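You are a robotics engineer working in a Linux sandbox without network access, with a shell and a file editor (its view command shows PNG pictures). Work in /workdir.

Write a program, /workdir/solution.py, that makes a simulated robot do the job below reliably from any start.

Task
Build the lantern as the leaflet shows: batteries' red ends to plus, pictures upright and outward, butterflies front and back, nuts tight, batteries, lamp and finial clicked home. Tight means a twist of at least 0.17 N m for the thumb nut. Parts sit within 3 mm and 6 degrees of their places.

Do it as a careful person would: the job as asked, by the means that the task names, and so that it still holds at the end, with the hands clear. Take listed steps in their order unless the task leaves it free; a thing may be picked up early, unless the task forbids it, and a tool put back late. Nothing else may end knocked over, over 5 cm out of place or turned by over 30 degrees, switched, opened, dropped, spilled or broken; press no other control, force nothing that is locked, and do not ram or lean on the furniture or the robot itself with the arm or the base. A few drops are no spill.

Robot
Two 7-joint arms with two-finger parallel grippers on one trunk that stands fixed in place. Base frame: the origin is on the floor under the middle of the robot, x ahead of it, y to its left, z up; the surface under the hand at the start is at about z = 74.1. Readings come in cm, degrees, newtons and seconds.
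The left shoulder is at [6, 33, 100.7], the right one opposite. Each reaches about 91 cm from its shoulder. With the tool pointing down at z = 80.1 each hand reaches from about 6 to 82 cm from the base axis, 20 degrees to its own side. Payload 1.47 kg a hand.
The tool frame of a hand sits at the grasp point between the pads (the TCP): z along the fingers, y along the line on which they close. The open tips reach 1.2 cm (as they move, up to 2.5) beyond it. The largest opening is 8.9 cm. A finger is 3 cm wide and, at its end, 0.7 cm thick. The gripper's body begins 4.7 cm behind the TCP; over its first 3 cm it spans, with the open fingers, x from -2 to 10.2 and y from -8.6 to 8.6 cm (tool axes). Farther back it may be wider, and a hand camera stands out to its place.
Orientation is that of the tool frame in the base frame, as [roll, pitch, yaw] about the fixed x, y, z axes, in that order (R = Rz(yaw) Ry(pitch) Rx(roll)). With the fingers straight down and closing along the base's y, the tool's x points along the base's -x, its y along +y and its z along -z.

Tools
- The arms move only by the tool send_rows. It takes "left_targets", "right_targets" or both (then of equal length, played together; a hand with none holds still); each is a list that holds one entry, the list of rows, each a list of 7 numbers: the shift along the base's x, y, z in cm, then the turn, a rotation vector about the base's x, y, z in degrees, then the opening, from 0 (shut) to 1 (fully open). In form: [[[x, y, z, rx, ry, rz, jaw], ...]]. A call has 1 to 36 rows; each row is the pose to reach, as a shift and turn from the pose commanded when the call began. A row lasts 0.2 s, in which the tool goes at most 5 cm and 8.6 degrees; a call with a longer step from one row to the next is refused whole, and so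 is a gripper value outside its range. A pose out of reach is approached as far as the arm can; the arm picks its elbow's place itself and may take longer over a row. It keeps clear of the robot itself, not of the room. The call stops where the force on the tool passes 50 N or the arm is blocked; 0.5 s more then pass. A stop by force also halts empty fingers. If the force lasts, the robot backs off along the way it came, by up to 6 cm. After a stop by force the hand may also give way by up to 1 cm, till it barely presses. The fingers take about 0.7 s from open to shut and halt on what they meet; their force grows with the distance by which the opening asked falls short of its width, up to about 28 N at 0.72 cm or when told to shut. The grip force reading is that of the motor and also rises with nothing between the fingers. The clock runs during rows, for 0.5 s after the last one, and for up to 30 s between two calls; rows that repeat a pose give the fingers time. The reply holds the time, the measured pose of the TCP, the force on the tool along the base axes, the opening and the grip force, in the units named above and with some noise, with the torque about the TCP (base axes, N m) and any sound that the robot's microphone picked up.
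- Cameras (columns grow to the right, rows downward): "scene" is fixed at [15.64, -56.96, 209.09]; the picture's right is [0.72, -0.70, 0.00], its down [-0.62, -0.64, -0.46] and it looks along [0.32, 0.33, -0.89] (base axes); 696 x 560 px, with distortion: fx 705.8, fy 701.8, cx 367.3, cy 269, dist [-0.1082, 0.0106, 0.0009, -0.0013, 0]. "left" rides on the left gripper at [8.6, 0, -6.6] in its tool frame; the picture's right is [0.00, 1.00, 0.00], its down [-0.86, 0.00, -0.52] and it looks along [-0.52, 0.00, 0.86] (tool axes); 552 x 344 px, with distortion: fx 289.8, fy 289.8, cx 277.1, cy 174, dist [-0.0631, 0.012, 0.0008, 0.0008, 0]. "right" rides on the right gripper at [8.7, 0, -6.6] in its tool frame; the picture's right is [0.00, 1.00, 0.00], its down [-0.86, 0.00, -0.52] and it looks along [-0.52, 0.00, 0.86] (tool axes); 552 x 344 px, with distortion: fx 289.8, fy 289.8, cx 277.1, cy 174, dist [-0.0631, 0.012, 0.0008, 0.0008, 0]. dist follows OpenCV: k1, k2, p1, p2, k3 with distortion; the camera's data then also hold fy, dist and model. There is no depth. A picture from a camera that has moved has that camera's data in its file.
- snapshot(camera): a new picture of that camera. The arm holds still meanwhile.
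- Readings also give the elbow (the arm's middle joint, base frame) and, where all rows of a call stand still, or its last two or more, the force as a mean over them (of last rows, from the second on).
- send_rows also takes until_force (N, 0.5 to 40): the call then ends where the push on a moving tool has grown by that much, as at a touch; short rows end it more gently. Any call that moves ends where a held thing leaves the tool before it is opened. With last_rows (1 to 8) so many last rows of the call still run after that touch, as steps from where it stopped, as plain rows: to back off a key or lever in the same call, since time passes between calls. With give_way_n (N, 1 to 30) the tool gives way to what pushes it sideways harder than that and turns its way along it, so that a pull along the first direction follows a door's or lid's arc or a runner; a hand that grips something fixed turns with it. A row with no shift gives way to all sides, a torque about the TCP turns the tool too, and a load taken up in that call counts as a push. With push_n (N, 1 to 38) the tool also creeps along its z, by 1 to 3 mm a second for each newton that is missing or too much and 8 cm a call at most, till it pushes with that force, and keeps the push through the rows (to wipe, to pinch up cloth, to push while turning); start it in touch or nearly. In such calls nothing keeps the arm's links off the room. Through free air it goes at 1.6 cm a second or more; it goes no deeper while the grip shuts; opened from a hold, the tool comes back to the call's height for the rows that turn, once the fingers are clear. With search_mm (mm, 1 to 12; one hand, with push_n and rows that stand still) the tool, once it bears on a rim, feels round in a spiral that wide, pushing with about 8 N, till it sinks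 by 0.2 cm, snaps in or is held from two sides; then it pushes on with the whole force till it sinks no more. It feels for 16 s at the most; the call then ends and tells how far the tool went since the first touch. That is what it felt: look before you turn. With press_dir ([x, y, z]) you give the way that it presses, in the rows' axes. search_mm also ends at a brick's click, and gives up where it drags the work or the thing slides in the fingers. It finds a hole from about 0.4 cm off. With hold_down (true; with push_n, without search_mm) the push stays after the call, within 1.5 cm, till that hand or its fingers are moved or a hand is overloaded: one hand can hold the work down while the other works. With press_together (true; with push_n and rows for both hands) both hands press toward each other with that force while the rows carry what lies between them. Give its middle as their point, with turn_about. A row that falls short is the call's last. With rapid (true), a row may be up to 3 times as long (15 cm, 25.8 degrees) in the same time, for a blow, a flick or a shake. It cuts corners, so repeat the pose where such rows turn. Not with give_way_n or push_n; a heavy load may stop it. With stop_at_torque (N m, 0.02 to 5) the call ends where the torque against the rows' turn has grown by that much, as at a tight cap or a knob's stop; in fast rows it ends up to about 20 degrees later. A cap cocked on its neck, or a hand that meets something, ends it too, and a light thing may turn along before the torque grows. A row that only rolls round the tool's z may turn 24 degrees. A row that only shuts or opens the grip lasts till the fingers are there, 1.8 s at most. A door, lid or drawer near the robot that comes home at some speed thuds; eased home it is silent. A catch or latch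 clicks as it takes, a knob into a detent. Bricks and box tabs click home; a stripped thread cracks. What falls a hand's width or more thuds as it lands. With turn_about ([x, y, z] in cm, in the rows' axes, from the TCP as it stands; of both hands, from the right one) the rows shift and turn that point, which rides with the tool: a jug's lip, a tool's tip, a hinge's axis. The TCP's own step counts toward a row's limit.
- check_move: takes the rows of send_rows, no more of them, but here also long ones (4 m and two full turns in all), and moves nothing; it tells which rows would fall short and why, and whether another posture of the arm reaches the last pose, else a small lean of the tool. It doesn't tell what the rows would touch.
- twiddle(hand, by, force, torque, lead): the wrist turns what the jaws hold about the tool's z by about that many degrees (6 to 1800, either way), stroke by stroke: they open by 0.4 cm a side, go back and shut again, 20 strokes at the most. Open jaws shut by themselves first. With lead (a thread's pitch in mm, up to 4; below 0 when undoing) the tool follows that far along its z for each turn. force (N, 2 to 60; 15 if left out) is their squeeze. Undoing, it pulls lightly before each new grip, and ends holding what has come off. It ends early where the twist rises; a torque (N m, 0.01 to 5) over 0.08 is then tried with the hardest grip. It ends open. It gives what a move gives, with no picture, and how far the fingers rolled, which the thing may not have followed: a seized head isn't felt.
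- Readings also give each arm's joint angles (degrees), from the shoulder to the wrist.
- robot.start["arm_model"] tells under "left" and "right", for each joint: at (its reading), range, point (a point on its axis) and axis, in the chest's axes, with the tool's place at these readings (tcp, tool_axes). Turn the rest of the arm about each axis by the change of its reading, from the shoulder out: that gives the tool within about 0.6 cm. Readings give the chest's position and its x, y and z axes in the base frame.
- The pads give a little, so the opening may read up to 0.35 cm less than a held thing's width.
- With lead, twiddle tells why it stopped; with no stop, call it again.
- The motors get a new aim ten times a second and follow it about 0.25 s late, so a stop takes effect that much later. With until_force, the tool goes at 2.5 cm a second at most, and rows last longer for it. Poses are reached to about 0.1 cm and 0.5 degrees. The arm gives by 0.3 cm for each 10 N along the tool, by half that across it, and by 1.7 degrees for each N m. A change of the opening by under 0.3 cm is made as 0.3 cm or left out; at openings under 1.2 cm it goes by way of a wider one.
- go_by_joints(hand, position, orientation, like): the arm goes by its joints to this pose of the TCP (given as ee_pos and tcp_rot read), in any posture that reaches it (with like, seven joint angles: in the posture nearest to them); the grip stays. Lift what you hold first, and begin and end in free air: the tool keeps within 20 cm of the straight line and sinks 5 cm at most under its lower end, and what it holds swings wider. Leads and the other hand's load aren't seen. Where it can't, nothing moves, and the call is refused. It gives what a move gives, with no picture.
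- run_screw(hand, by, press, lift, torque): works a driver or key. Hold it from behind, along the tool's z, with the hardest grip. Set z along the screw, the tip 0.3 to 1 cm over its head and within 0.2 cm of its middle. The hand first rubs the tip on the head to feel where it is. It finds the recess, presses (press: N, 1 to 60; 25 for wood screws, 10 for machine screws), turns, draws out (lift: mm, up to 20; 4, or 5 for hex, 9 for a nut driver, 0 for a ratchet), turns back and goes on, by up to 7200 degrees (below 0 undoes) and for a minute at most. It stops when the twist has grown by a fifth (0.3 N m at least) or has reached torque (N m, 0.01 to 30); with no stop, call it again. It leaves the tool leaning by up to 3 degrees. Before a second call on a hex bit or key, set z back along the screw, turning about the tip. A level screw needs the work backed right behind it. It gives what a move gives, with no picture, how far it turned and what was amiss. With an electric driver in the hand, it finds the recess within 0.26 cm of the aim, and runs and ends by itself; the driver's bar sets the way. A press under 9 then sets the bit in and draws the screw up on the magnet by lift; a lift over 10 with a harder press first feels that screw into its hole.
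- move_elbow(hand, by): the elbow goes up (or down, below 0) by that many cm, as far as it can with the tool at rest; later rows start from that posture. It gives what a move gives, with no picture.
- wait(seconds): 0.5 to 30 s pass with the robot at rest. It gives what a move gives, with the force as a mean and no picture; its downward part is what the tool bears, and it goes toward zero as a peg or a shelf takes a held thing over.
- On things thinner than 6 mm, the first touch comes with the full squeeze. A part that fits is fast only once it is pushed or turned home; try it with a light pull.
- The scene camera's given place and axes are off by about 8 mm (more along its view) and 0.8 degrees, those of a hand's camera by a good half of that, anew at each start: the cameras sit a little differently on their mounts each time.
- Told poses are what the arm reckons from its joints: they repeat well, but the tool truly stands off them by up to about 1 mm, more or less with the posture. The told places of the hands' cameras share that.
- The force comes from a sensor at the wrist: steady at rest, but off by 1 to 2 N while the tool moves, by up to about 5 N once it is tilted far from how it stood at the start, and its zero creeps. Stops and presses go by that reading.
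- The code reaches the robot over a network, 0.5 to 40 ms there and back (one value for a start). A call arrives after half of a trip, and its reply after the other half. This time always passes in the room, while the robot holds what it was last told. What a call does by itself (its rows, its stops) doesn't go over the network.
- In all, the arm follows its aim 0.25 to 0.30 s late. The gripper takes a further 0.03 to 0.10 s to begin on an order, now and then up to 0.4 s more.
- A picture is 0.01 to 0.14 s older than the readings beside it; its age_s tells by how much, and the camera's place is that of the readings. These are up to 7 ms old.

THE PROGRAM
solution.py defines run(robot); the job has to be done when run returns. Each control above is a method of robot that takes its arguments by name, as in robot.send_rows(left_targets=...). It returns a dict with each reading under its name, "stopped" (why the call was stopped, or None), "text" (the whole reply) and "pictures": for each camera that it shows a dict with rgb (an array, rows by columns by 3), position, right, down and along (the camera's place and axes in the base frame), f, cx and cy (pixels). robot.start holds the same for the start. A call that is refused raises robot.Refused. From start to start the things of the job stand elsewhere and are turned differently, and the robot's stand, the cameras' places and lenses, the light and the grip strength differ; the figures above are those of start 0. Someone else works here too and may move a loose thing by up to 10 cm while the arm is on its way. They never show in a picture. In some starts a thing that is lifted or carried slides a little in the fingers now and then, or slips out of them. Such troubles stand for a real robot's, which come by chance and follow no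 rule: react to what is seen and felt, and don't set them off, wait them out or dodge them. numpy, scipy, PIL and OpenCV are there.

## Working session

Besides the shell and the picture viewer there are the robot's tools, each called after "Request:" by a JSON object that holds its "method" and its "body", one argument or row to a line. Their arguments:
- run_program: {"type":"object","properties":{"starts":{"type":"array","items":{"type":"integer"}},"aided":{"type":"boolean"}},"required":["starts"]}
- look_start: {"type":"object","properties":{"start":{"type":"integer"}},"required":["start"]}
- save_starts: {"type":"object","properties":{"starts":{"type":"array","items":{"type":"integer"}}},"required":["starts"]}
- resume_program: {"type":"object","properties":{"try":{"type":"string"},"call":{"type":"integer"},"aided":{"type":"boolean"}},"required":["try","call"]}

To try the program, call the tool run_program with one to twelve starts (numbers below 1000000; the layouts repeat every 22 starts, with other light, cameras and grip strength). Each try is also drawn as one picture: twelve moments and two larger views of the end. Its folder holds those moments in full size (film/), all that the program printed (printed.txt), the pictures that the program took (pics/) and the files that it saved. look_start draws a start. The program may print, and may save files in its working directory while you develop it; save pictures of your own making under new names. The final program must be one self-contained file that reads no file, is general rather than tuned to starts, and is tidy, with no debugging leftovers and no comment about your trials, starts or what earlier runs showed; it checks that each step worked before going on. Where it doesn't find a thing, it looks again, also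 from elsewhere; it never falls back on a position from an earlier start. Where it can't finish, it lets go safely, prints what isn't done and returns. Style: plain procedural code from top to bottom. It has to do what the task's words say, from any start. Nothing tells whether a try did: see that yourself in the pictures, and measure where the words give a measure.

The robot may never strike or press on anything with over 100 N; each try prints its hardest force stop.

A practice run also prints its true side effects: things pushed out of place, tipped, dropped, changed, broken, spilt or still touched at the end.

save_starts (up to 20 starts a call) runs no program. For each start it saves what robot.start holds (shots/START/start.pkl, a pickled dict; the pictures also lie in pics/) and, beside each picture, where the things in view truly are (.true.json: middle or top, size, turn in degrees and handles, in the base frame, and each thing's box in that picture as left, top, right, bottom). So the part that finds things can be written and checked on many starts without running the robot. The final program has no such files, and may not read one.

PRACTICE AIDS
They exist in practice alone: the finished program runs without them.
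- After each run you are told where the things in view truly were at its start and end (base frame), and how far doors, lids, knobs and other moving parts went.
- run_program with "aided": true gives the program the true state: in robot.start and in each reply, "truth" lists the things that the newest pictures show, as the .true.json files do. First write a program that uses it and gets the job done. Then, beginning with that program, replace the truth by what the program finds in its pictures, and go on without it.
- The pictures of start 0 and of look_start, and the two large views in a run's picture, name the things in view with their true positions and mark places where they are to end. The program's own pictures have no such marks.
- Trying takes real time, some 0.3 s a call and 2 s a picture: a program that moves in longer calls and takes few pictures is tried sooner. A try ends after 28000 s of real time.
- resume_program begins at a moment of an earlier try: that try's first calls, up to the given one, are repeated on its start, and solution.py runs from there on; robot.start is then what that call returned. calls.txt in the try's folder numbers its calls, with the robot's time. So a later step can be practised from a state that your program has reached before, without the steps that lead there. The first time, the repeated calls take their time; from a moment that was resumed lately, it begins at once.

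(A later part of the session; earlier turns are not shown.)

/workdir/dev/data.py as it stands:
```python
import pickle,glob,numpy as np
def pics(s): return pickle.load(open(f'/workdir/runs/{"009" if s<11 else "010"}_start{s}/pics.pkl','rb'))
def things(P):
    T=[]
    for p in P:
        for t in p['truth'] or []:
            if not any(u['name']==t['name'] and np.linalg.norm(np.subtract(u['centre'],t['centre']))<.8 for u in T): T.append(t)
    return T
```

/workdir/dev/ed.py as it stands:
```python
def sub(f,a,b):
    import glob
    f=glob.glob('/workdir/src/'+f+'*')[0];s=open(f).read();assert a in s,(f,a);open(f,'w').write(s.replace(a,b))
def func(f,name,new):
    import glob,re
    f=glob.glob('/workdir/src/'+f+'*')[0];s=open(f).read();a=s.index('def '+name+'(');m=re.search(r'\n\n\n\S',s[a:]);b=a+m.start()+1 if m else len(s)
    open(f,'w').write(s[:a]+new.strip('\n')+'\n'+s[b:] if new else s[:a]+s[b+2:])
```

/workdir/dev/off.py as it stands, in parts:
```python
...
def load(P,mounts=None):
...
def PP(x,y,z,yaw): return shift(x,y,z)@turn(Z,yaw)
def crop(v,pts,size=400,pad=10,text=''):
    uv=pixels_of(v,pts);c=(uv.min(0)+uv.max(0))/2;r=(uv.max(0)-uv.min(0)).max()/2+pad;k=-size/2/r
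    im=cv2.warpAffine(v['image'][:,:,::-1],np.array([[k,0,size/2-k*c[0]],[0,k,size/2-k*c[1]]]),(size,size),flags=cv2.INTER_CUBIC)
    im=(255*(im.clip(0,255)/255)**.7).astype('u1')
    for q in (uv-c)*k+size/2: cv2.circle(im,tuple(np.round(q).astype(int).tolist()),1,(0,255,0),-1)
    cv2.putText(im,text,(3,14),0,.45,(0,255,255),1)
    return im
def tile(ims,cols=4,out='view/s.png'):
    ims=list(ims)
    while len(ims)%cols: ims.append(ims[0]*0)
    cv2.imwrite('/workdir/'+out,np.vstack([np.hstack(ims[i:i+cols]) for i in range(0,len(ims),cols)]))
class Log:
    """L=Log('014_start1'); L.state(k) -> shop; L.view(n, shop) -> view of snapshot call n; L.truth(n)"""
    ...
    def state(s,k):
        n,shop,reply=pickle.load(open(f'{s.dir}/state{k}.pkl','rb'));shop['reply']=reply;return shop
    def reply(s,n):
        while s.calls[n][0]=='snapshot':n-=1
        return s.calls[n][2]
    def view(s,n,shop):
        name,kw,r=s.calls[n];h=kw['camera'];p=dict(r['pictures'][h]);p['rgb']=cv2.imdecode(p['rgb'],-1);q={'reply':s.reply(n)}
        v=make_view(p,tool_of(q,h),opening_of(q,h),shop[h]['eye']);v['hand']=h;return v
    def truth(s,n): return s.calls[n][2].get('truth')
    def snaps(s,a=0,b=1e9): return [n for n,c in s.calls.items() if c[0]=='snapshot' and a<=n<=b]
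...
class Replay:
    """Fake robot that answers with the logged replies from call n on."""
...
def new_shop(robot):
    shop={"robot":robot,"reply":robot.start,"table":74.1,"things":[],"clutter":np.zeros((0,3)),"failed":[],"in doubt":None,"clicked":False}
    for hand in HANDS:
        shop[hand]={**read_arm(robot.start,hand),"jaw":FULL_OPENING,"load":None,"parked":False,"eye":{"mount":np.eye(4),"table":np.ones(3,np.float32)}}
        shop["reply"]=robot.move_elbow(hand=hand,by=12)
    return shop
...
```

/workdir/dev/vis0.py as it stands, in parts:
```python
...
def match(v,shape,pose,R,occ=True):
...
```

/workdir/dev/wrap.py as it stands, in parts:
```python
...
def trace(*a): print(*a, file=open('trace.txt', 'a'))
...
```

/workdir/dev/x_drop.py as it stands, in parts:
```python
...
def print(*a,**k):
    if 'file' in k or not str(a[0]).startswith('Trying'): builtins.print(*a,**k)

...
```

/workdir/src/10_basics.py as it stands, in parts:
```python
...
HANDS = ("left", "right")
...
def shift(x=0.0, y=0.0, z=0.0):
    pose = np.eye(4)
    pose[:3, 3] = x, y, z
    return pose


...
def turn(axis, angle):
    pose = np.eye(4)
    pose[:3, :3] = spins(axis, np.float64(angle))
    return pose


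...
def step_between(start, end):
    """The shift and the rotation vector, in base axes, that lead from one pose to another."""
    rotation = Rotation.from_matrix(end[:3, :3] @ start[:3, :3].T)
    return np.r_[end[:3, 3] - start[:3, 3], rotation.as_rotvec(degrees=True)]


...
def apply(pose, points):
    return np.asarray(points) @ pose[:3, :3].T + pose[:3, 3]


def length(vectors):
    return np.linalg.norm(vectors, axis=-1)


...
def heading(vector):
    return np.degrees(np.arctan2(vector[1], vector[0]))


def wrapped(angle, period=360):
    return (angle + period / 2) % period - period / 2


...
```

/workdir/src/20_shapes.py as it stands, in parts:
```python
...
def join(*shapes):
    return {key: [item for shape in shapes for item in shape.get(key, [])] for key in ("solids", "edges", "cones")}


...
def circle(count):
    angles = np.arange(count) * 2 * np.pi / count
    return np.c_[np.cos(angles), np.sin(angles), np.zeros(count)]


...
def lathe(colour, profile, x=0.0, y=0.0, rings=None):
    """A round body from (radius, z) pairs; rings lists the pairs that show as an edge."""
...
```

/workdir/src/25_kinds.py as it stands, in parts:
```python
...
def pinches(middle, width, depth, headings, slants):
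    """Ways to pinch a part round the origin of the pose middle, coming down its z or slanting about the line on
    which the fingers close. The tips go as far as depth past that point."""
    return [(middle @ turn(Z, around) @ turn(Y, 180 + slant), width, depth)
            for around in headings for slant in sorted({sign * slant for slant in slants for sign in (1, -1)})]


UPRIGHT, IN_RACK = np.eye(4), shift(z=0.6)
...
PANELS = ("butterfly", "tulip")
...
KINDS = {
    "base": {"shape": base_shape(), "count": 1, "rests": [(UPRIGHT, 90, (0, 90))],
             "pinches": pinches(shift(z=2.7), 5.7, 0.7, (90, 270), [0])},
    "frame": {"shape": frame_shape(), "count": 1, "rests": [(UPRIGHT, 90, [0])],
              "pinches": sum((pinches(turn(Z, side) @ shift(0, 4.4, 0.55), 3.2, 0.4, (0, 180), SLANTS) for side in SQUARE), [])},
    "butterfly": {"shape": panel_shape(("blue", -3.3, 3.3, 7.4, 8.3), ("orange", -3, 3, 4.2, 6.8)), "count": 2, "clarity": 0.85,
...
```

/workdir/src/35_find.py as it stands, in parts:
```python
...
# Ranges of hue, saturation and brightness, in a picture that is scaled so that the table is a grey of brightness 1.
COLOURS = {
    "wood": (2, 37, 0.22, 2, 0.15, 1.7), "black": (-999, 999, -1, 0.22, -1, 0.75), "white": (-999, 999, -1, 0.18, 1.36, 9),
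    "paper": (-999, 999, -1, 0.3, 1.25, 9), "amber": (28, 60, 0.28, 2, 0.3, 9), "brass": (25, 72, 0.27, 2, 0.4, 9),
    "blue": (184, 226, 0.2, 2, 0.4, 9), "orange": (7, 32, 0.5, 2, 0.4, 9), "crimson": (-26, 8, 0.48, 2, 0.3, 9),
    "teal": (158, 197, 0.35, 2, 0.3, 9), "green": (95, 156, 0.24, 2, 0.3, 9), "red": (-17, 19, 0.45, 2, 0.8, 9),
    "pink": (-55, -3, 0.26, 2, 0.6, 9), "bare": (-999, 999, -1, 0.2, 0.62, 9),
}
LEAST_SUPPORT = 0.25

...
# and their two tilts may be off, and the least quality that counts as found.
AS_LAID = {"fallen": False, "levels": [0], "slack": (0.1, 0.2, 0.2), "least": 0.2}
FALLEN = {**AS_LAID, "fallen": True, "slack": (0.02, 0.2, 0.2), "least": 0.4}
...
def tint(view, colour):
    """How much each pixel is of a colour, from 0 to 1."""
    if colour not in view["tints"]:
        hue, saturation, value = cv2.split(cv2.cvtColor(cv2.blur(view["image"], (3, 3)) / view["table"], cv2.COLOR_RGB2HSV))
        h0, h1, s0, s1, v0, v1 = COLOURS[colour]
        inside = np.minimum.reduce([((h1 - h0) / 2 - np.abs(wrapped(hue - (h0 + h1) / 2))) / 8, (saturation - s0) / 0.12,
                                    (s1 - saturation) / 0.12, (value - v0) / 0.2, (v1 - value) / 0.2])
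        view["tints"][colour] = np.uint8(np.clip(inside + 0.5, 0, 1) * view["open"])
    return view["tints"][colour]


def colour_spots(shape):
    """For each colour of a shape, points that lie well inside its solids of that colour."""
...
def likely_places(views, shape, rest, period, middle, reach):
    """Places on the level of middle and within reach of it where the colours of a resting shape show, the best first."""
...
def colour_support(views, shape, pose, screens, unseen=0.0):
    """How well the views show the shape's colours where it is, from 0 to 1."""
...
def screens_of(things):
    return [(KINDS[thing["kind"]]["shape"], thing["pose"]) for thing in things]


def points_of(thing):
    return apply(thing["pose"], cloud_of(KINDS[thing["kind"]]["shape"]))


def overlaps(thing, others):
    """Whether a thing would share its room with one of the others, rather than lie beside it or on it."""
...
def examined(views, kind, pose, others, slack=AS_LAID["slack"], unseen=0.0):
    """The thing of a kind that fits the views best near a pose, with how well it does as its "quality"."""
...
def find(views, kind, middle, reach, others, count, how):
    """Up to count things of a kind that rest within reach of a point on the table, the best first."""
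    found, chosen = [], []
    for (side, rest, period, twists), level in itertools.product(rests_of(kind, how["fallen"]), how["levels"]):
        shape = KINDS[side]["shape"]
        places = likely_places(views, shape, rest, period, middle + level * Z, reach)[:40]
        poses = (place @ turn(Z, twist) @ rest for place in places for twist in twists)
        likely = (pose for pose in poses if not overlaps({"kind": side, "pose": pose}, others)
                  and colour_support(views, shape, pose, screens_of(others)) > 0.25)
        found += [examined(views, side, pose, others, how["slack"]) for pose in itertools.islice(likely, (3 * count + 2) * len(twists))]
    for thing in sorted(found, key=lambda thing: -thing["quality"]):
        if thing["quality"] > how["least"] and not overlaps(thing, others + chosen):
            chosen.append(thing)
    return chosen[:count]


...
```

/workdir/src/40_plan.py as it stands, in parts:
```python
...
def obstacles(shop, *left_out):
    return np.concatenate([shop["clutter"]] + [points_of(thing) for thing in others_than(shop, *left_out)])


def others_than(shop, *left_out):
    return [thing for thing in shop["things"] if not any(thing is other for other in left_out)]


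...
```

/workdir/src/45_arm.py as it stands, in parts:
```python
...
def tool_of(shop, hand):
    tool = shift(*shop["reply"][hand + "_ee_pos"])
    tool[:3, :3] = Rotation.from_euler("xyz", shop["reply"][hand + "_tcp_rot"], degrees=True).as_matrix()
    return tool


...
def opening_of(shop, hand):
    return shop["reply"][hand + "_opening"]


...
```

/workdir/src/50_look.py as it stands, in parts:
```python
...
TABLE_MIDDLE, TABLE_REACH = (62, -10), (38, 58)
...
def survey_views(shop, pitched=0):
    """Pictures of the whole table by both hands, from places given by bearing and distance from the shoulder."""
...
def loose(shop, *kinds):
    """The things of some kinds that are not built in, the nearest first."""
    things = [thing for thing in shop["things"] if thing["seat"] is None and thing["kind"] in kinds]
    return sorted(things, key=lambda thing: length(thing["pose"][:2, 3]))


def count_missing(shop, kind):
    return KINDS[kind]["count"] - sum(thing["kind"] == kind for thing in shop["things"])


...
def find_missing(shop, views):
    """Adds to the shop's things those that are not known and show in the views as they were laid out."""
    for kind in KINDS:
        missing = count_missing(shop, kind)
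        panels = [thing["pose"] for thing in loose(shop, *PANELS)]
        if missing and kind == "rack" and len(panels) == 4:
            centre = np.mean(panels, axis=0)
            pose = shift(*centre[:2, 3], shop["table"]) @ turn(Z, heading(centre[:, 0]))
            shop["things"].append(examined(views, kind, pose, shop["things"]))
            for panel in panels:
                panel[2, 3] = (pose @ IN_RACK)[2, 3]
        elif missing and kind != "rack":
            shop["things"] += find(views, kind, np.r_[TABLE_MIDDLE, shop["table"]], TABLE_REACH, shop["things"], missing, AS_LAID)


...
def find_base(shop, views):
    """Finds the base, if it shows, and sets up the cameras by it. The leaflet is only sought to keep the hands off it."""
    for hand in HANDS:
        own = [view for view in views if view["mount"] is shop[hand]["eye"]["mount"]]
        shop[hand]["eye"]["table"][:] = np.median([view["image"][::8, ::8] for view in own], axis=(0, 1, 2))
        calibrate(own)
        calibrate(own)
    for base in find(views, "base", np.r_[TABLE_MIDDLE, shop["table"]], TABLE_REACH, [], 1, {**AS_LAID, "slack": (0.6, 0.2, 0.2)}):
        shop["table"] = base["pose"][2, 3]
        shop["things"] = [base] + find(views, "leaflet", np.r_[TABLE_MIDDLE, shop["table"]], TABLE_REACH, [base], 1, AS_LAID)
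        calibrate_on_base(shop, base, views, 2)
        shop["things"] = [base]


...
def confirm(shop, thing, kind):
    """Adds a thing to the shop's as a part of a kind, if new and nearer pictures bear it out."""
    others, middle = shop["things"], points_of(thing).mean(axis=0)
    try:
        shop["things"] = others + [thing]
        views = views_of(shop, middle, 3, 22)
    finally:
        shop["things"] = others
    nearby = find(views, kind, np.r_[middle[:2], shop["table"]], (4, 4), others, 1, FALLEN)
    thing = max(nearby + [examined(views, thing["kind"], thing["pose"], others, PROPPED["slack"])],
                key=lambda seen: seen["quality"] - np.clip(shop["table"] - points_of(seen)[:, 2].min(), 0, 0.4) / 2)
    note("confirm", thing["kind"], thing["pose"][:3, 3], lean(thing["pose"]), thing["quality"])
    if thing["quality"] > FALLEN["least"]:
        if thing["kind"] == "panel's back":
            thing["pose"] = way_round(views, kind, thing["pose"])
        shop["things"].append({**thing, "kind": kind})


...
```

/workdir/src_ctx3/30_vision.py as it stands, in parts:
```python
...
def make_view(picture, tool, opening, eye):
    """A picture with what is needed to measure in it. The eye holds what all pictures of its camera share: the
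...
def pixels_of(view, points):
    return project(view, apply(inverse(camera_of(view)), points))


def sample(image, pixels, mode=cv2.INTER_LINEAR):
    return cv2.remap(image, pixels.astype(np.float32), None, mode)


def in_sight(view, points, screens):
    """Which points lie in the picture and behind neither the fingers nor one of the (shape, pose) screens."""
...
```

View /workdir/view/s1.png

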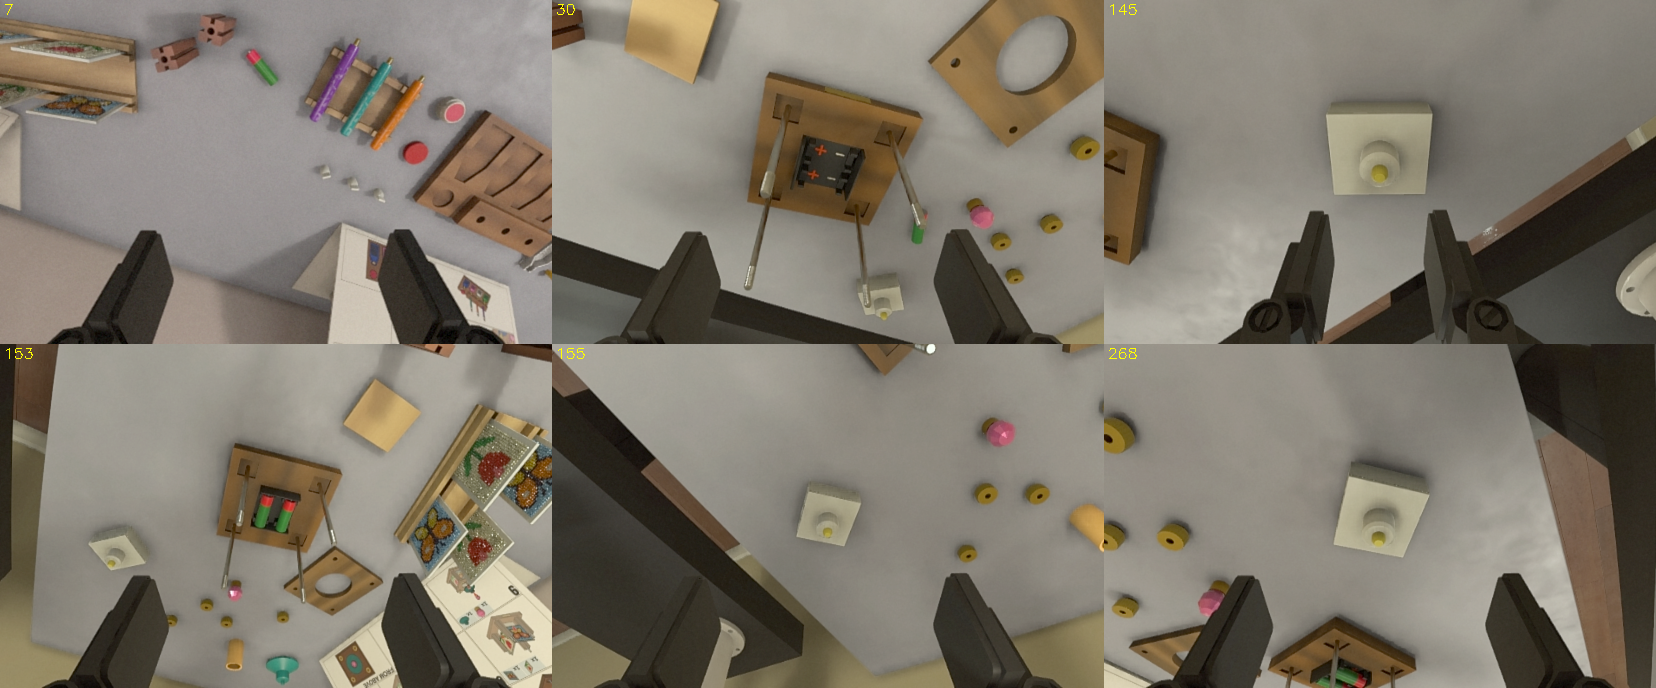

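View /workdir/view/s.png

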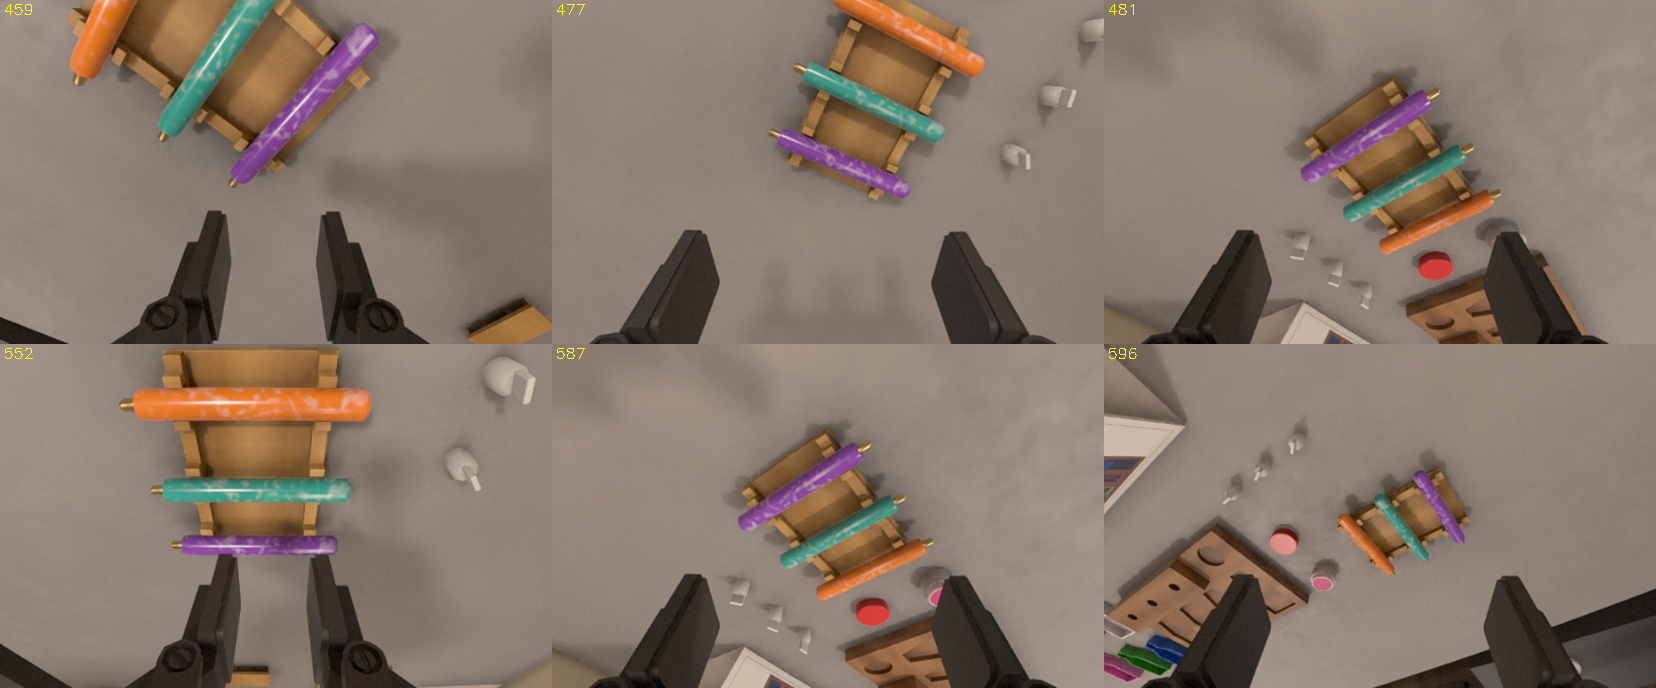

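```bash
cd /workdir; sed -n '/def lamp_shape/,/^$/p;/def nut_shape/,/^$/p;/def finial_shape/,/^$/p' src/20_shapes.py; cat > dev/hsv.py <<'E'
exec(open('/workdir/dev/off.py').read())
import multiprocessing as mp
def one(d):
    try: L=Log(d.split('/')[-1]);shop=L.state(0)
    except Exception: return None
    n0=pickle.load(open(f'{L.dir}/state0.pkl','rb'))[0]
    V=[L.view(n,shop) for n in L.snaps(0,n0)[:12]];out={}
    for v in V: v['hsv']=cv2.cvtColor(cv2.blur(v["image"],(3,3))/v["table"],cv2.COLOR_RGB2HSV)
    for t in shop['things']:
        if t['kind'] in('base','leaflet'): continue
        shape=KINDS[t['kind']]['shape'];scr=screens_of([o for o in others_than(shop,t) if o['kind']!='base'])
        for c,sp in colour_spots(shape).items():
            sp=apply(t['pose'],sp);cov=scr+[({"solids":[s]},t['pose']) for s in shape["solids"] if s["colour"]!=c]
            for v in V:
                ok=in_sight(v,sp,cov)
                if ok.sum()>3:
                    px=pixels_of(v,sp)[None];h=sample(v['hsv'],px,cv2.INTER_NEAREST)[0][ok];h[:,0]=wrapped(h[:,0]-90)+90
                    out.setdefault((t['kind'],c,v['hand']),[]).append(np.r_[np.median(h,0),sample(tint(v,c),px)[0][ok].mean()/255])
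    return d.split('/')[-1],{k:np.median(v,0) for k,v in out.items()}
R=[r for r in mp.Pool(2).map(one,sorted(glob.glob('/workdir/runs/02[2-8]_start*'))) if r]
pickle.dump(R,open('/tmp/hsv.pkl','wb'));print(len(R))
for k in sorted({k[:2] for _,o in R for k in o}):
    A=np.array([v for _,o in R for kk,v in o.items() if kk[:2]==k])
    print(k,COLOURS[k[1]],*[np.percentile(A[:,i],[0,5,50,95,100]).round(0 if i==0 else 2) for i in range(3)],np.percentile(A[:,3],[0,5,50]))
E
timeout 570 python dev/hsv.py | cut -c1-220
```

```text
def lamp_shape():
    return join(block(None, -3.15, 3.15, -2.9, 2.9, 0, 2.26), bulk("white", -3.15, 3.15, -2.9, 2.9, 2.2, 2.26),
                lathe(None, [(1.2, 2.26), (1.2, 3.9)]), lathe(None, [(0.48, 4.0), (0.48, 4.8)], rings=[1]))

def nut_shape():
    return join(lathe("brass", [(0.78, 0), (0.78, 0.3), (1.12, 0.42), (1.12, 1.4)], rings=[0, 2, 3]), ring(0.42, 0), ring(0.33, 1.4))

def finial_shape():
    return join(lathe("brass", [(0.89, 0), (0.89, 1.2)]), ring(0.35, 0),
                lathe("pink", [(0.8, 1.2), (1.17, 1.69), (1.17, 2.51), (0.69, 3.25)], rings=[3]))

74
('battery', 'green') (95, 156, 0.24, 2, 0.3, 9) [115. 120. 131. 141. 146.] [0.33 0.4  0.5  0.59 0.62] [0.64 0.7  0.93 1.13 1.47] [0.64 0.91 0.98]
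('battery', 'red') (-17, 19, 0.45, 2, 0.8, 9) [-15. -12.   6.  15.  16.] [0.44 0.58 0.71 0.87 0.91] [0.99 1.07 1.41 1.72 1.98] [0.55 0.67 0.92]
('butterfly', 'blue') (184, 226, 0.2, 2, 0.4, 9) [190. 193. 204. 212. 231.] [0.13 0.21 0.36 0.44 0.49] [0.72 0.88 1.12 1.4  2.25] [0.13 0.54 0.9 ]
('butterfly', 'orange') (7, 32, 0.5, 2, 0.4, 9) [ 7. 10. 18. 27. 29.] [0.44 0.54 0.7  0.81 0.86] [0.6  0.71 0.88 1.08 1.14] [0.39 0.54 0.76]
('finial', 'brass') (25, 72, 0.27, 2, 0.4, 9) [ 0. 11. 32. 42. 46.] [0.37 0.42 0.62 0.77 0.86] [0.35 0.45 0.58 1.03 1.26] [0.16 0.22 0.69]
('finial', 'pink') (-55, -3, 0.26, 2, 0.6, 9) [-49. -41. -25. -11.  -6.] [0.35 0.43 0.5  0.57 0.62] [0.83 1.08 1.38 1.71 1.87] [0.57 0.79 1.  ]
('frame', 'wood') (2, 37, 0.22, 2, 0.15, 1.7) [ 8. 13. 24. 33. 35.] [0.35 0.4  0.52 0.64 0.71] [0.59 0.69 0.92 1.14 1.27] [0.77 0.95 1.  ]
('lamp', 'white') (-999, 999, -1, 0.18, 1.36, 9) [-78. -47.  73. 242. 263.] [0.01 0.02 0.04 0.1  0.12] [0.99 1.36 1.72 2.15 2.42] [0.   0.51 0.98]
('nut', 'brass') (25, 72, 0.27, 2, 0.4, 9) [30. 33. 39. 45. 48.] [0.54 0.57 0.71 0.83 0.92] [0.57 0.64 0.99 1.53 1.67] [0.87 0.97 1.  ]
('post', 'wood') (2, 37, 0.22, 2, 0.15, 1.7) [11. 12. 26. 33. 36.] [0.39 0.45 0.58 0.7  0.83] [0.28 0.38 0.47 0.58 0.65] [0.67 0.86 0.98]
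('rack', 'wood') (2, 37, 0.22, 2, 0.15, 1.7) [18. 23. 32. 41. 42.] [0.35 0.4  0.49 0.61 0.71] [0.62 0.75 0.92 1.12 1.36] [0.07 0.12 0.97]
('roof', 'teal') (158, 197, 0.35, 2, 0.3, 9) [160. 165. 179. 189. 194.] [0.45 0.53 0.63 0.7  0.75] [0.49 0.6  0.88 1.1  1.2 ] [0.64 0.76 0.98]
('shade', 'amber') (28, 60, 0.28, 2, 0.3, 9) [29. 30. 41. 47. 53.] [0.41 0.45 0.56 0.67 0.76] [0.61 0.82 1.12 1.52 1.73] [0.52 0.79 0.99]
('tulip', 'crimson') (-26, 8, 0.48, 2, 0.3, 9) [-23. -19.  -9.   6.  12.] [0.49 0.65 0.75 0.85 0.87] [0.53 0.65 0.81 1.02 1.15] [0.24 0.53 0.91]
```

```bash
cd /workdir; cat > /tmp/c.py <<'E'
import glob,re,collections,numpy as np
D=collections.defaultdict(list)
for f in sorted(glob.glob('/workdir/runs/02[4-8]*/trace.txt')):
    for l in open(f):
        m=re.match(r"#\d+ t\d+ confirm ([\w' ]+) \[.*\] (\S+) (\S+)",l)
        if m: D[m[1]].append(float(m[3]))
for k,v in D.items(): print(k,' '.join(f'{x:.2f}'[1:] if x<1 else '1' for x in sorted(v) if x>.3))
E
python /tmp/c.py | cut -c1-420
```

```text
battery .51 .53 .55 .55 .56 .56 .59 .61 .61 .62 .62 .63 .64 .64 .64 .65 .65 .66 .66 .67 .67 .68 .68 .69 .69 .71 .71 .79 .80 .85
shade .58 .70 .72 .73 .76 .78 .78 .79 .80 .81 .82
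post .54 .58 .63 .64 .65 .68 .68 .69 .70 .70 .71 .72 .72 .72 .72 .72 .73 .73 .74 .74 .74 .76 .77 .78 .78 .79 .82 .86
tulip .43 .59 .59 .60 .75 .76 .77 .78 .78 .78
panel's back .66 .68 .69 .69 .71 .72 .73 .73 .75 .75 .76 .77 .77 .78 .79 .80 .80 .81 .82 .82 .83 .83 .83 .86 .88
nut .31 .32 .33 .33 .34 .34 .34 .35 .35 .36 .37 .42 .43 .45 .45 .46 .47 .49 .52 .54 .55 .55 .56 .56 .56 .56 .56 .56 .56 .56 .57 .57 .57 .57 .58 .58 .58 .58 .58 .58 .59 .59 .59 .59 .59 .59 .59 .59 .60 .60 .60 .60 .61 .61 .61 .61 .61 .61 .61 .62 .62 .62 .62 .63 .63 .63 .63 .63 .63 .63 .64 .64 .64 .64 .64 .64 .64 .64 .64 .64 .65 .65 .65 .65 .65 .65 .65 .65 .65 .65 .65 .65 .65 .65 .65 .65 .65 .65 .66 .66 .66 .66 .66 .66 
finial .44 .44 .45 .46 .48 .49 .51 .53 .55 .55 .56 .57 .58 .64 .64 .66 .81 1
butterfly .47 .61 .63 .65 .65 .66 .66 .66 .67 .67 .67 .67 .68 .68 .75 .84 .84 .88 .90 1
frame .89 .91
lamp .74
roof .60 .66 .67
base .60
```

```bash
cd /workdir; cat > dev/mkset.py <<'E'
# survey data set: for each logged start the first 12 survey pictures, eyes, table and true places
exec(open('/workdir/dev/off.py').read())
S={}
for d in sorted(glob.glob('/workdir/runs/0[23]*_start*')):
    name=d.split('/')[-1]
    if name[:3] in('020','021'): continue
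    try: L=Log(name);shop=L.state(0)
    except Exception: continue
    sn=L.snaps()[:12];T={}
    for n in L.snaps()[:16]:
        for t in L.truth(n) or []: T[t['name'],tuple(np.round(t['centre']))]=t
    if not T: continue
    P=[]
    for n in sn:
        h=L.calls[n][1]['camera'];q={'reply':L.reply(n)};P.append((h,L.calls[n][2]['pictures'][h],tool_of(q,h),opening_of(q,h)))
    shop.pop('reply');S[name]=(shop,P,list(T.values()))
pickle.dump(S,open('/workdir/dev/surveys.pkl','wb'));print(len(S))
E
cat >> dev/off.py <<'E'
def survey_case(name,D={}):
    """-> shop (as after the survey), its 12 views, the true things"""
    if not D: D.update(pickle.load(open('/workdir/dev/surveys.pkl','rb')))
    if name is None: return list(D)
    shop,P,T=D[name];return dict(shop),[make_view({**p,'rgb':cv2.imdecode(p['rgb'],-1)},tool,o,shop[h]['eye'])|{'hand':h} for h,p,tool,o in P],T
E
timeout 500 python dev/mkset.py; cat > /tmp/a.py <<'E'
exec(open('/workdir/dev/off.py').read())
R=pickle.load(open('/tmp/hsv.pkl','rb'));ims=[];A=[]
for key,cnt in ((('lamp','white'),8),(('butterfly','blue'),2),(('tulip','crimson'),2)):
    for val,name,hand in sorted((v[3],n,k[2]) for n,o in R for k,v in o.items() if k[:2]==key)[:cnt]:
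        shop,V,T=survey_case(name);t=loose(shop,key[0])[0]
        v=max([v for v in V if v['hand']==hand],key=lambda v:in_sight(v,points_of(t),[]).mean())
        ims.append(crop(v,points_of(t).mean(0)+7*circle(4),260,0,f'{name} {hand} {val:.2f}'))
tile(ims,4)
for name in survey_case(None):
    shop,V,T=survey_case(name);t=loose(shop,'lamp')[0];p=apply(t['pose'],[[0,0,4.4]]);a=[]
    for v in V:
        if in_sight(v,p,[]).all(): a.append(sample(cv2.cvtColor(cv2.blur(v["image"],(3,3))/v["table"],cv2.COLOR_RGB2HSV),pixels_of(v,p)[None],cv2.INTER_NEAREST)[0,0])
    A.append(np.median(a,0))
print(np.percentile(A,[0,5,50,95,100],axis=0).T)
E
timeout 300 python /tmp/a.py
```

```text
74
[[41.65 44.37 51.06 57.68 58.09]
 [ 0.39  0.47  0.57  0.69  0.76]
 [ 1.38  1.44  1.72  2.18  2.32]]
```

View /workdir/view/s.png

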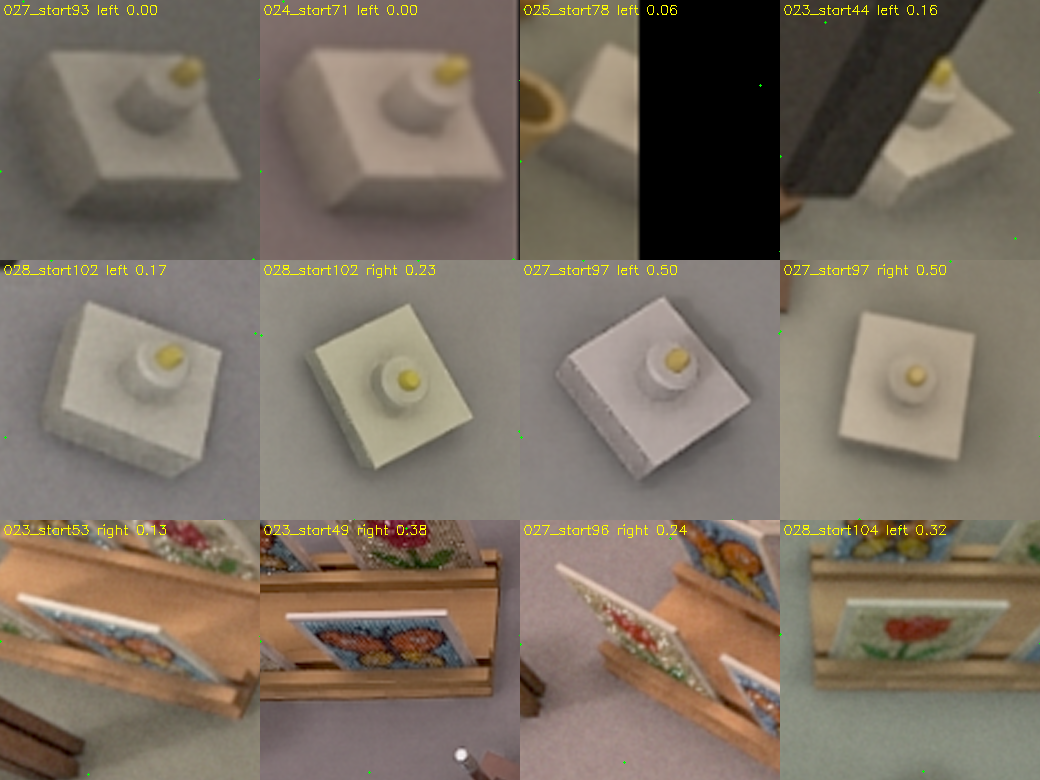

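```bash
cd /workdir; cat > dev/t_surv.py <<'E'
exec(open('/workdir/dev/off.py').read())
import multiprocessing as mp,collections
def one(name):
    shop,V,T=survey_case(name);old=shop['things'];b=[t for t in T if t['name']=='lantern base'][0]
    shop['things']=[{'kind':'base','pose':PP(*b['centre'][:2],shop['table'],b['yaw']),'seat':None,'quality':1}]
    t0=time.time();find_missing(shop,V);out=[]
    for t in shop['things'][1:]:
        c=points_of(t).mean(0);ref=[x['centre'] for x in T if t['kind'] in x['name']]+[points_of(o).mean(0) for o in old if o['kind']==t['kind'] and (o['quality']>.3 or o['kind']!='nut')]
        out.append((t['kind'],float(t['quality']),bool(ref) and length((np.array(ref)-c)[:,:2]).min()<1.2))
    return name,out,[k for k in KINDS if count_missing(shop,k)],time.time()-t0
names=survey_case(None)[eval(sys.argv[1])] if len(sys.argv)>1 else survey_case(None)
R=mp.Pool(2).map(one,names,1);Q=collections.defaultdict(list)
for name,out,miss,t in R:
    bad=[(k,round(q,2)) for k,q,ok in out if not ok]
    if bad or miss: print(name,'false',bad,'missing',miss)
    for k,q,ok in out:
        if ok: Q[k].append(q)
for k,q in Q.items(): print(k,np.sort(q)[:4],np.median(q).round(2))
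print('time',np.mean([r[3] for r in R]))
E
timeout 575 python dev/t_surv.py | cut -c1-160
```

```text
022_start56 false [] missing ['butterfly', 'rack']
028_start102 false [] missing ['lamp']
frame [0.54 0.56 0.59 0.61] 0.76
butterfly [0.21 0.25 0.25 0.26] 0.38
tulip [0.23 0.26 0.29 0.29] 0.38
rack [0.14 0.17 0.2  0.23] 0.46
leaflet [0.49 0.51 0.53 0.54] 0.83
roof [0.51 0.51 0.51 0.52] 0.61
lamp [0.42 0.45 0.46 0.46] 0.58
shade [0.48 0.49 0.52 0.55] 0.69
post [0.37 0.37 0.39 0.4 ] 0.57
battery [0.46 0.48 0.5  0.52] 0.72
finial [0.39 0.46 0.49 0.5 ] 0.72
nut [0.59 0.62 0.62 0.64] 0.86
time 14.766060935484397
```

```bash
cd /workdir; cat > /tmp/a.py <<'E'
exec(open('/workdir/dev/off.py').read())
L=Log('028_start101');shop=new_shop(Replay(L));fin=L.state(0)
views=survey_views(shop,0);find_base(shop,views)
print(shop['table'],fin['table'],[step_between(shop[h]['eye']['mount'],fin[h]['eye']['mount']) for h in HANDS])
find_missing(shop,views)
print([(t['pose'][:2,3],round(t['quality'],2)) for t in loose(shop,'nut','finial','battery')])
others=[t for t in shop['things'] if t['kind']!='nut'];sh=KINDS['nut']['shape']
for p in likely_places(views,sh,UPRIGHT,0,np.r_[TABLE_MIDDLE,shop['table']],TABLE_REACH)[:20]:
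    e=examined(views,'nut',p,others)
    print(p[:2,3],overlaps({'kind':'nut','pose':p},others),round(colour_support(views,sh,p,screens_of(others)),2),e['pose'][:3,3],round(e['quality'],2))
E
timeout 400 python /tmp/a.py | cut -c1-330 | head -24
```

```text
74.23163562595623 74.2719169836833 [array([-0.04, -0.03, -0.02, -0.14,  0.09, -0.03]), array([-0.02,  0.02, -0.  ,  0.09,  0.04, -0.04])]
[(array([ 56.66, -21.83]), np.float64(0.91)), (array([ 53.04, -32.46]), np.float64(0.95)), (array([55.2, 36.9]), np.float64(0.25)), (array([ 63.36, -22.3 ]), np.float64(0.72)), (array([ 62.19, -28.03]), np.float64(0.82)), (array([66.23, 21.93]), np.float64(0.84)), (array([ 64.8 , -43.46]), np.float64(0.94))]
[ 53.2 -32.4] False 0.98 [ 53.04 -32.46  74.2 ] 0.95
[ 64.8 -43.6] False 0.99 [ 64.8  -43.46  74.24] 0.94
[61.6 37.6] False 0.91 [62.75 37.53 74.17] 0.18
[ 62.4 -28. ] False 0.86 [ 62.19 -28.03  74.2 ] 0.82
[79.2  0.8] True 0.0 [79.2   0.8  74.23] 0.0
[60.8  9.2] False 1.0 [60.89  8.85 74.1 ] 0.23
[61.2 42.4] False 0.97 [62.41 41.69 74.06] 0.11
[49.6 -8. ] True 0.0 [49.55 -8.06 74.07] 0.0
[61.6  5.2] False 1.0 [61.09  5.51 74.24] 0.2
[57.2 37.2] False 0.93 [55.2  36.9  74.08] 0.25
[60.4 47.2] False 0.95 [59.71 47.8  74.09] 0.13
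[54.4 46.8] False 0.98 [55.15 47.29 74.39] 0.14
[54.8 41.6] False 0.96 [54.09 41.47 74.03] 0.11
[71.2  6.8] True 1.0 [71.32  4.89 74.22] 0.29
[71.2  3.6] True 1.0 [71.43  4.45 74.1 ] 0.49
[71.6 -3.2] True 1.0 [71.46 -2.88 74.23] 0.38
[56.8  4.8] False 1.0 [56.58  5.03 74.04] 0.21
[58.  47.2] False 0.99 [57.47 45.45 73.89] 0.14
[71.6 -5.6] True 1.0 [71.49 -4.67 74.2 ] 0.36
[56.4  8.8] False 1.0 [56.24  8.35 74.03] 0.22
```

```bash
cd /workdir; cat > /tmp/a.py <<'E'
exec(open('/workdir/dev/off.py').read())
L=Log('028_start101');shop=new_shop(Replay(L));fin=L.state(0)
views=survey_views(shop,0);find_base(shop,views);sh=KINDS['nut']['shape']
P=likely_places(views,sh,UPRIGHT,0,np.r_[TABLE_MIDDLE,shop['table']],TABLE_REACH)
print([(i,p[:2,3]) for i,p in enumerate(P) if length(p[:2,3]-[48.8,-22.1])<2],len(P))
p=PP(48.8,-22.1,shop['table'],0);ims=[]
for v in views:
    px=pixels_of(v,p[None,:3,3]+.7*Z)[0]
    if 0<px[0]<552 and 0<px[1]<344:
        ims.append(crop(v,p[:3,3]+.7*Z+np.r_[5*circle(4),[[0,0,0]]],200,0,'%d %d'%(v['open'][int(px[1]),int(px[0])],tint(v,'brass')[int(px[1]),int(px[0])])))
tile(ims,4);print(examined(views,'nut',p,[])['quality'])
E
timeout 400 python /tmp/a.py | cut -c1-330 | head -24
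```

```text
[(20, array([ 48.8, -22.4]))] 34
0.716496521468332
```

View /workdir/view/s.png

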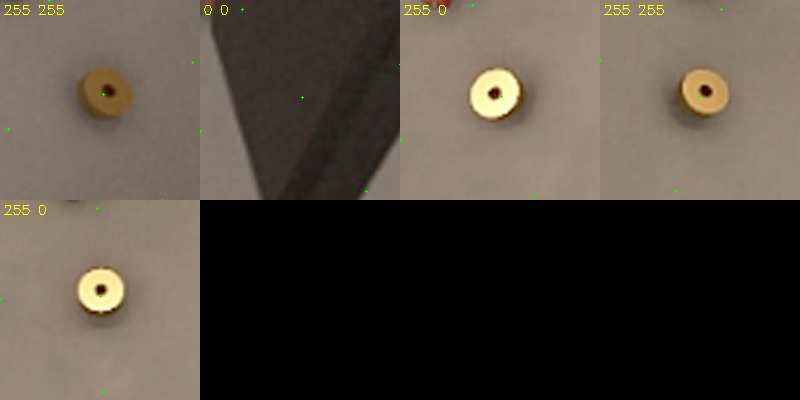

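```bash
cd /workdir; cat > /tmp/e.py <<'E'
exec(open('/workdir/dev/ed.py').read())
sub('20','lathe(None, [(0.48, 4.0)','lathe("yellow", [(0.48, 4.0)')
s=open('/workdir/src/35_find.py').read()
a=s.index('COLOURS = {');b=s.index('LEAST_SUPPORT = 0.25')
open('/workdir/src/35_find.py','w').write(s[:a]+'''COLOURS = {
    "wood": (2, 40, 0.22, 2, 0.15, 1.7), "black": (-999, 999, -1, 0.22, -1, 0.75), "white": (-999, 999, -1, 0.2, 1.1, 9),
    "paper": (-999, 999, -1, 0.3, 1.2, 9), "amber": (25, 60, 0.28, 2, 0.3, 9), "brass": (25, 72, 0.3, 2, 0.35, 9),
    "blue": (184, 232, 0.17, 2, 0.4, 9), "orange": (5, 33, 0.47, 2, 0.4, 9), "crimson": (-28, 11, 0.46, 2, 0.3, 9),
    "teal": (154, 200, 0.35, 2, 0.3, 9), "green": (95, 156, 0.22, 2, 0.3, 9), "red": (-21, 22, 0.42, 2, 0.75, 9),
    "pink": (-58, 0, 0.26, 2, 0.6, 9), "yellow": (35, 70, 0.27, 2, 1, 9), "bare": (-999, 999, -1, 0.2, 0.62, 9),
}
'''+s[b:])
sub('35','''"slack": (0.1, 0.2, 0.2), "least": 0.2}''','''"slack": (0.1, 0.2, 0.2), "least": 0.33}
RACKED = {**AS_LAID, "least": 0.18}''')
sub('35','''    """How much each pixel is of a colour, from 0 to 1."""''','''    """How much each pixel is of a colour, from 0 to 255. Any glint may be one of brass."""''')
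sub('35','''        view["tints"][colour] = np.uint8(np.clip(inside + 0.5, 0, 1) * view["open"])''','''        glint = (colour == "brass") & (view["image"][..., 0] > 250)
        view["tints"][colour] = np.uint8(np.clip(inside + 0.5, glint, 1) * view["open"])''')
sub('35','''        found += [examined(views, side, pose, others, how["slack"]) for pose in itertools.islice(likely, (3 * count + 2) * len(twists))]''',
'''        most = max((3 * count + 2) * len(twists), 24)
        found += [examined(views, side, pose, others, how["slack"]) for pose in itertools.islice(likely, most)]''')
sub('25','''"count": 1, "rests": [(UPRIGHT, 90, (0, 90))],
             "pinches": pinches(shift(z=3.2)''','''"count": 1, "rests": [(UPRIGHT, 90, range(0, 180, 30))],
             "pinches": pinches(shift(z=3.2)''')
sub('50','''            shop["things"] += find(views, kind, np.r_[TABLE_MIDDLE, shop["table"]], TABLE_REACH, shop["things"], missing, AS_LAID)''',
'''            how = RACKED if kind in PANELS else AS_LAID
            shop["things"] += find(views, kind, np.r_[TABLE_MIDDLE, shop["table"]], TABLE_REACH, shop["things"], missing, how)''')
sub('50','''    for base in find(views, "base", np.r_[TABLE_MIDDLE, shop["table"]], TABLE_REACH, [], 1, {**AS_LAID, "slack": (0.6, 0.2, 0.2)}):''',
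'''    roughly = {**AS_LAID, "slack": (0.6, 0.2, 0.2), "least": 0.2}
    for base in find(views, "base", np.r_[TABLE_MIDDLE, shop["table"]], TABLE_REACH, [], 1, roughly):''')
sub('50','''    """Adds a thing to the shop's as a part of a kind, if new and nearer pictures bear it out."""''','''    """Adds a thing to the shop's as a part of a kind, if new and nearer pictures bear it out.
    A nut has to show more clearly on other things than on the table, as some woods have its colour."""''')
sub('50','''    if thing["quality"] > FALLEN["least"]:''','''    doubtful = kind == "nut" and length((obstacles(shop) - points_of(thing).mean(axis=0))[:, :2]).min() < 1
    if thing["quality"] > FALLEN["least"] + 0.2 * doubtful:''')
E
python /tmp/e.py; (timeout 1100 python dev/t_surv.py | cut -c1-160)
```

```text
Still running in the background as job /tmp/bash_jobs.1000/4b9b7256cba5 (pid 12858).
```

```bash
cat /tmp/bash_jobs.1000/4b9b7256cba5/stdout /tmp/bash_jobs.1000/4b9b7256cba5/stderr | head -30; cd /workdir
```

```text
frame [0.58 0.59 0.59 0.61] 0.76
butterfly [0.2  0.22 0.26 0.26] 0.39
tulip [0.28 0.3  0.3  0.31] 0.39
rack [0.3  0.32 0.33 0.33] 0.46
leaflet [0.54 0.54 0.57 0.59] 0.84
roof [0.51 0.51 0.52 0.53] 0.61
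lamp [0.46 0.46 0.47 0.47] 0.59
shade [0.52 0.55 0.56 0.57] 0.7
post [0.37 0.37 0.39 0.4 ] 0.57
battery [0.47 0.49 0.51 0.52] 0.73
finial [0.39 0.46 0.49 0.53] 0.72
nut [0.59 0.61 0.62 0.66] 0.87
time 21.401418096310383
```

```bash
cd /workdir; cat > /tmp/a.py <<'E'
exec(open('/workdir/dev/off.py').read())
import multiprocessing as mp
def one(name):
    shop,V,T=survey_case(name);t=[t for t in T if 'lamp' in t['name']][0];o=[x for x in shop['things'] if x['kind'] in('frame','leaflet','rack','roof')]
    f=find(V,'lamp',np.r_[TABLE_MIDDLE,shop['table']],TABLE_REACH,o,1,AS_LAID)[0]
    return wrapped(2*(heading(f['pose'][:3,0])-t['yaw']))/2,f['quality']-examined(V,'lamp',f['pose']@turn(Z,90),o)['quality']
R=np.array(mp.Pool(2).map(one,survey_case(None),4));print(np.sort(abs(R[:,0]))[-4:],np.sort(R[:,1])[:8])
L=Log('028_start102');shop=L.state(2);p=loose(shop,'lamp')[0]
print(examined([L.view(145,shop)],'lamp',p['pose'],others_than(shop,p),(0.02,.2,.2),1)['quality'])
E
timeout 400 python /tmp/a.py; cat dev/t_cases.py | head -30
```

```text
[0.72 0.76 0.94 0.96] [0.1  0.12 0.17 0.18 0.18 0.19 0.2  0.2 ]
0.5618661153701868
exec(open('/workdir/dev/off.py').read())
D=pickle.load(open('/workdir/dev/casepics.pkl','rb'));ids=[i for i in D if eval(sys.argv[1],{'i':i,'k':D[i][3]})];del D
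for i in ids:
    kind,c,tl,shop,V,A=case(i);t=time.time()
    if not V: print(i,kind,'no views');continue
    for how in (FALLEN,PROPPED):
        f=find(V,kind,np.r_[c[:2]+3,shop['table']],(18,18),shop['things'],4,how)
        good=[x for x in f if length(points_of(x).mean(0)-c)<1]
        if good: break
    if not good: print(i,kind,tl,'NOT FOUND',c,len(V),[round(float(x['quality']),2) for x in f],flush=True);continue
    part={**good[0],'kind':kind};shop['things']=shop['things']+[part];step=steps()[shop['k']]
    pickle.dump((shop,part,step),open(f'/tmp/case{i}.pkl','wb'))
    try: p,plan,d=next_move(shop,step);r='UNREACHABLE' if not plan else 'direct' if d else 'relay' if p is part else 'neighbour'
    except RuntimeError: r='UNREACHABLE'
    if r!='direct' or part['quality']<.5 or good[0] is not f[0]: print(i,kind,tl,'P' if how is PROPPED else 'F',round(lean(part['pose'])),round(part['quality'],2),good[0] is f[0],c,r,round(time.time()-t),flush=True)
```

```bash
cd /workdir; (timeout 560 python dev/t_cases.py "i%2==0" > /tmp/o0 2>&1 &  timeout 560 python dev/t_cases.py "i%2==1" > /tmp/o1 2>&1; wait); cat /tmp/o0 /tmp/o1 | grep -E "NOT|UNREACH|False|rror" | cut -c1-120; tail -qn1 /tmp/o0 /tmp/o1 | cut -c1-100
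```

```text
18 lamp 139 NOT FOUND [ 72.4 -45.4  76.2] 3 []
20 post 90 F 90 0.52 False [68.6 12.3 75.2] relay 6
26 post 0 NOT FOUND [44.5  2.9 80.9] 3 [0.66, 0.37, 0.36]
36 post 90 F 90 0.63 False [54.9 15.7 75.4] direct 4
48 tulip 4 NOT FOUND [71.8 20.  79.8] 3 [0.58]
52 nut 0 F 0 0.93 False [ 64.2 -23.3  75.5] direct 6
56 lamp 139 NOT FOUND [ 38.1 -31.4  75.8] 3 []
58 tulip 108 P 72 0.81 True [64.4 -3.6 75.4] UNREACHABLE 46
60 nut 0 F 0 0.96 False [ 56.1 -23.   74.5] direct 5
66 post 0 F 0 0.61 False [51.3  9.8 77.9] direct 4
74 tulip 90 P 89 0.84 True [58.9 13.4 74.9] UNREACHABLE 76
80 butterfly 2 F 1 0.85 False [68.5 -7.6 78.7] direct 2
86 nut 180 F 180 0.75 False [60.4 -9.9 74.5] relay 24
102 finial 123 F 84 0.57 True [35.4 -4.4 75.5] UNREACHABLE 37
1 nut 180 NOT FOUND [ 49.7 -32.7  73.8] 2 [0.93, 0.9, 0.72, 0.71]
27 post 0 P 2 0.34 False [45.1  5.  80.5] direct 7
43 post 0 F 0 0.58 False [54.8 23.6 78.9] direct 4
47 post 90 F 90 0.59 False [60.1 41.  75.9] relay 5
53 nut 0 F 0 0.99 False [ 64.2 -23.3  75.5] direct 4
57 post 90 F 90 0.62 False [46.5  3.9 74.9] UNREACHABLE 28
61 nut 180 F 180 0.65 False [ 55.3 -36.3  74.5] relay 21
67 post 90 F 90 0.52 False [56.   1.4 74.4] direct 3
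97 post 90 F 90 0.65 True [55.6 26.8 74.1] UNREACHABLE 28
102 finial 123 F 84 0.57 True [35.4 -4.4 75.5] UNREACHABLE 37
103 finial 180 F 180 0.84 True [41.5 13.1 75.4] relay 39
```

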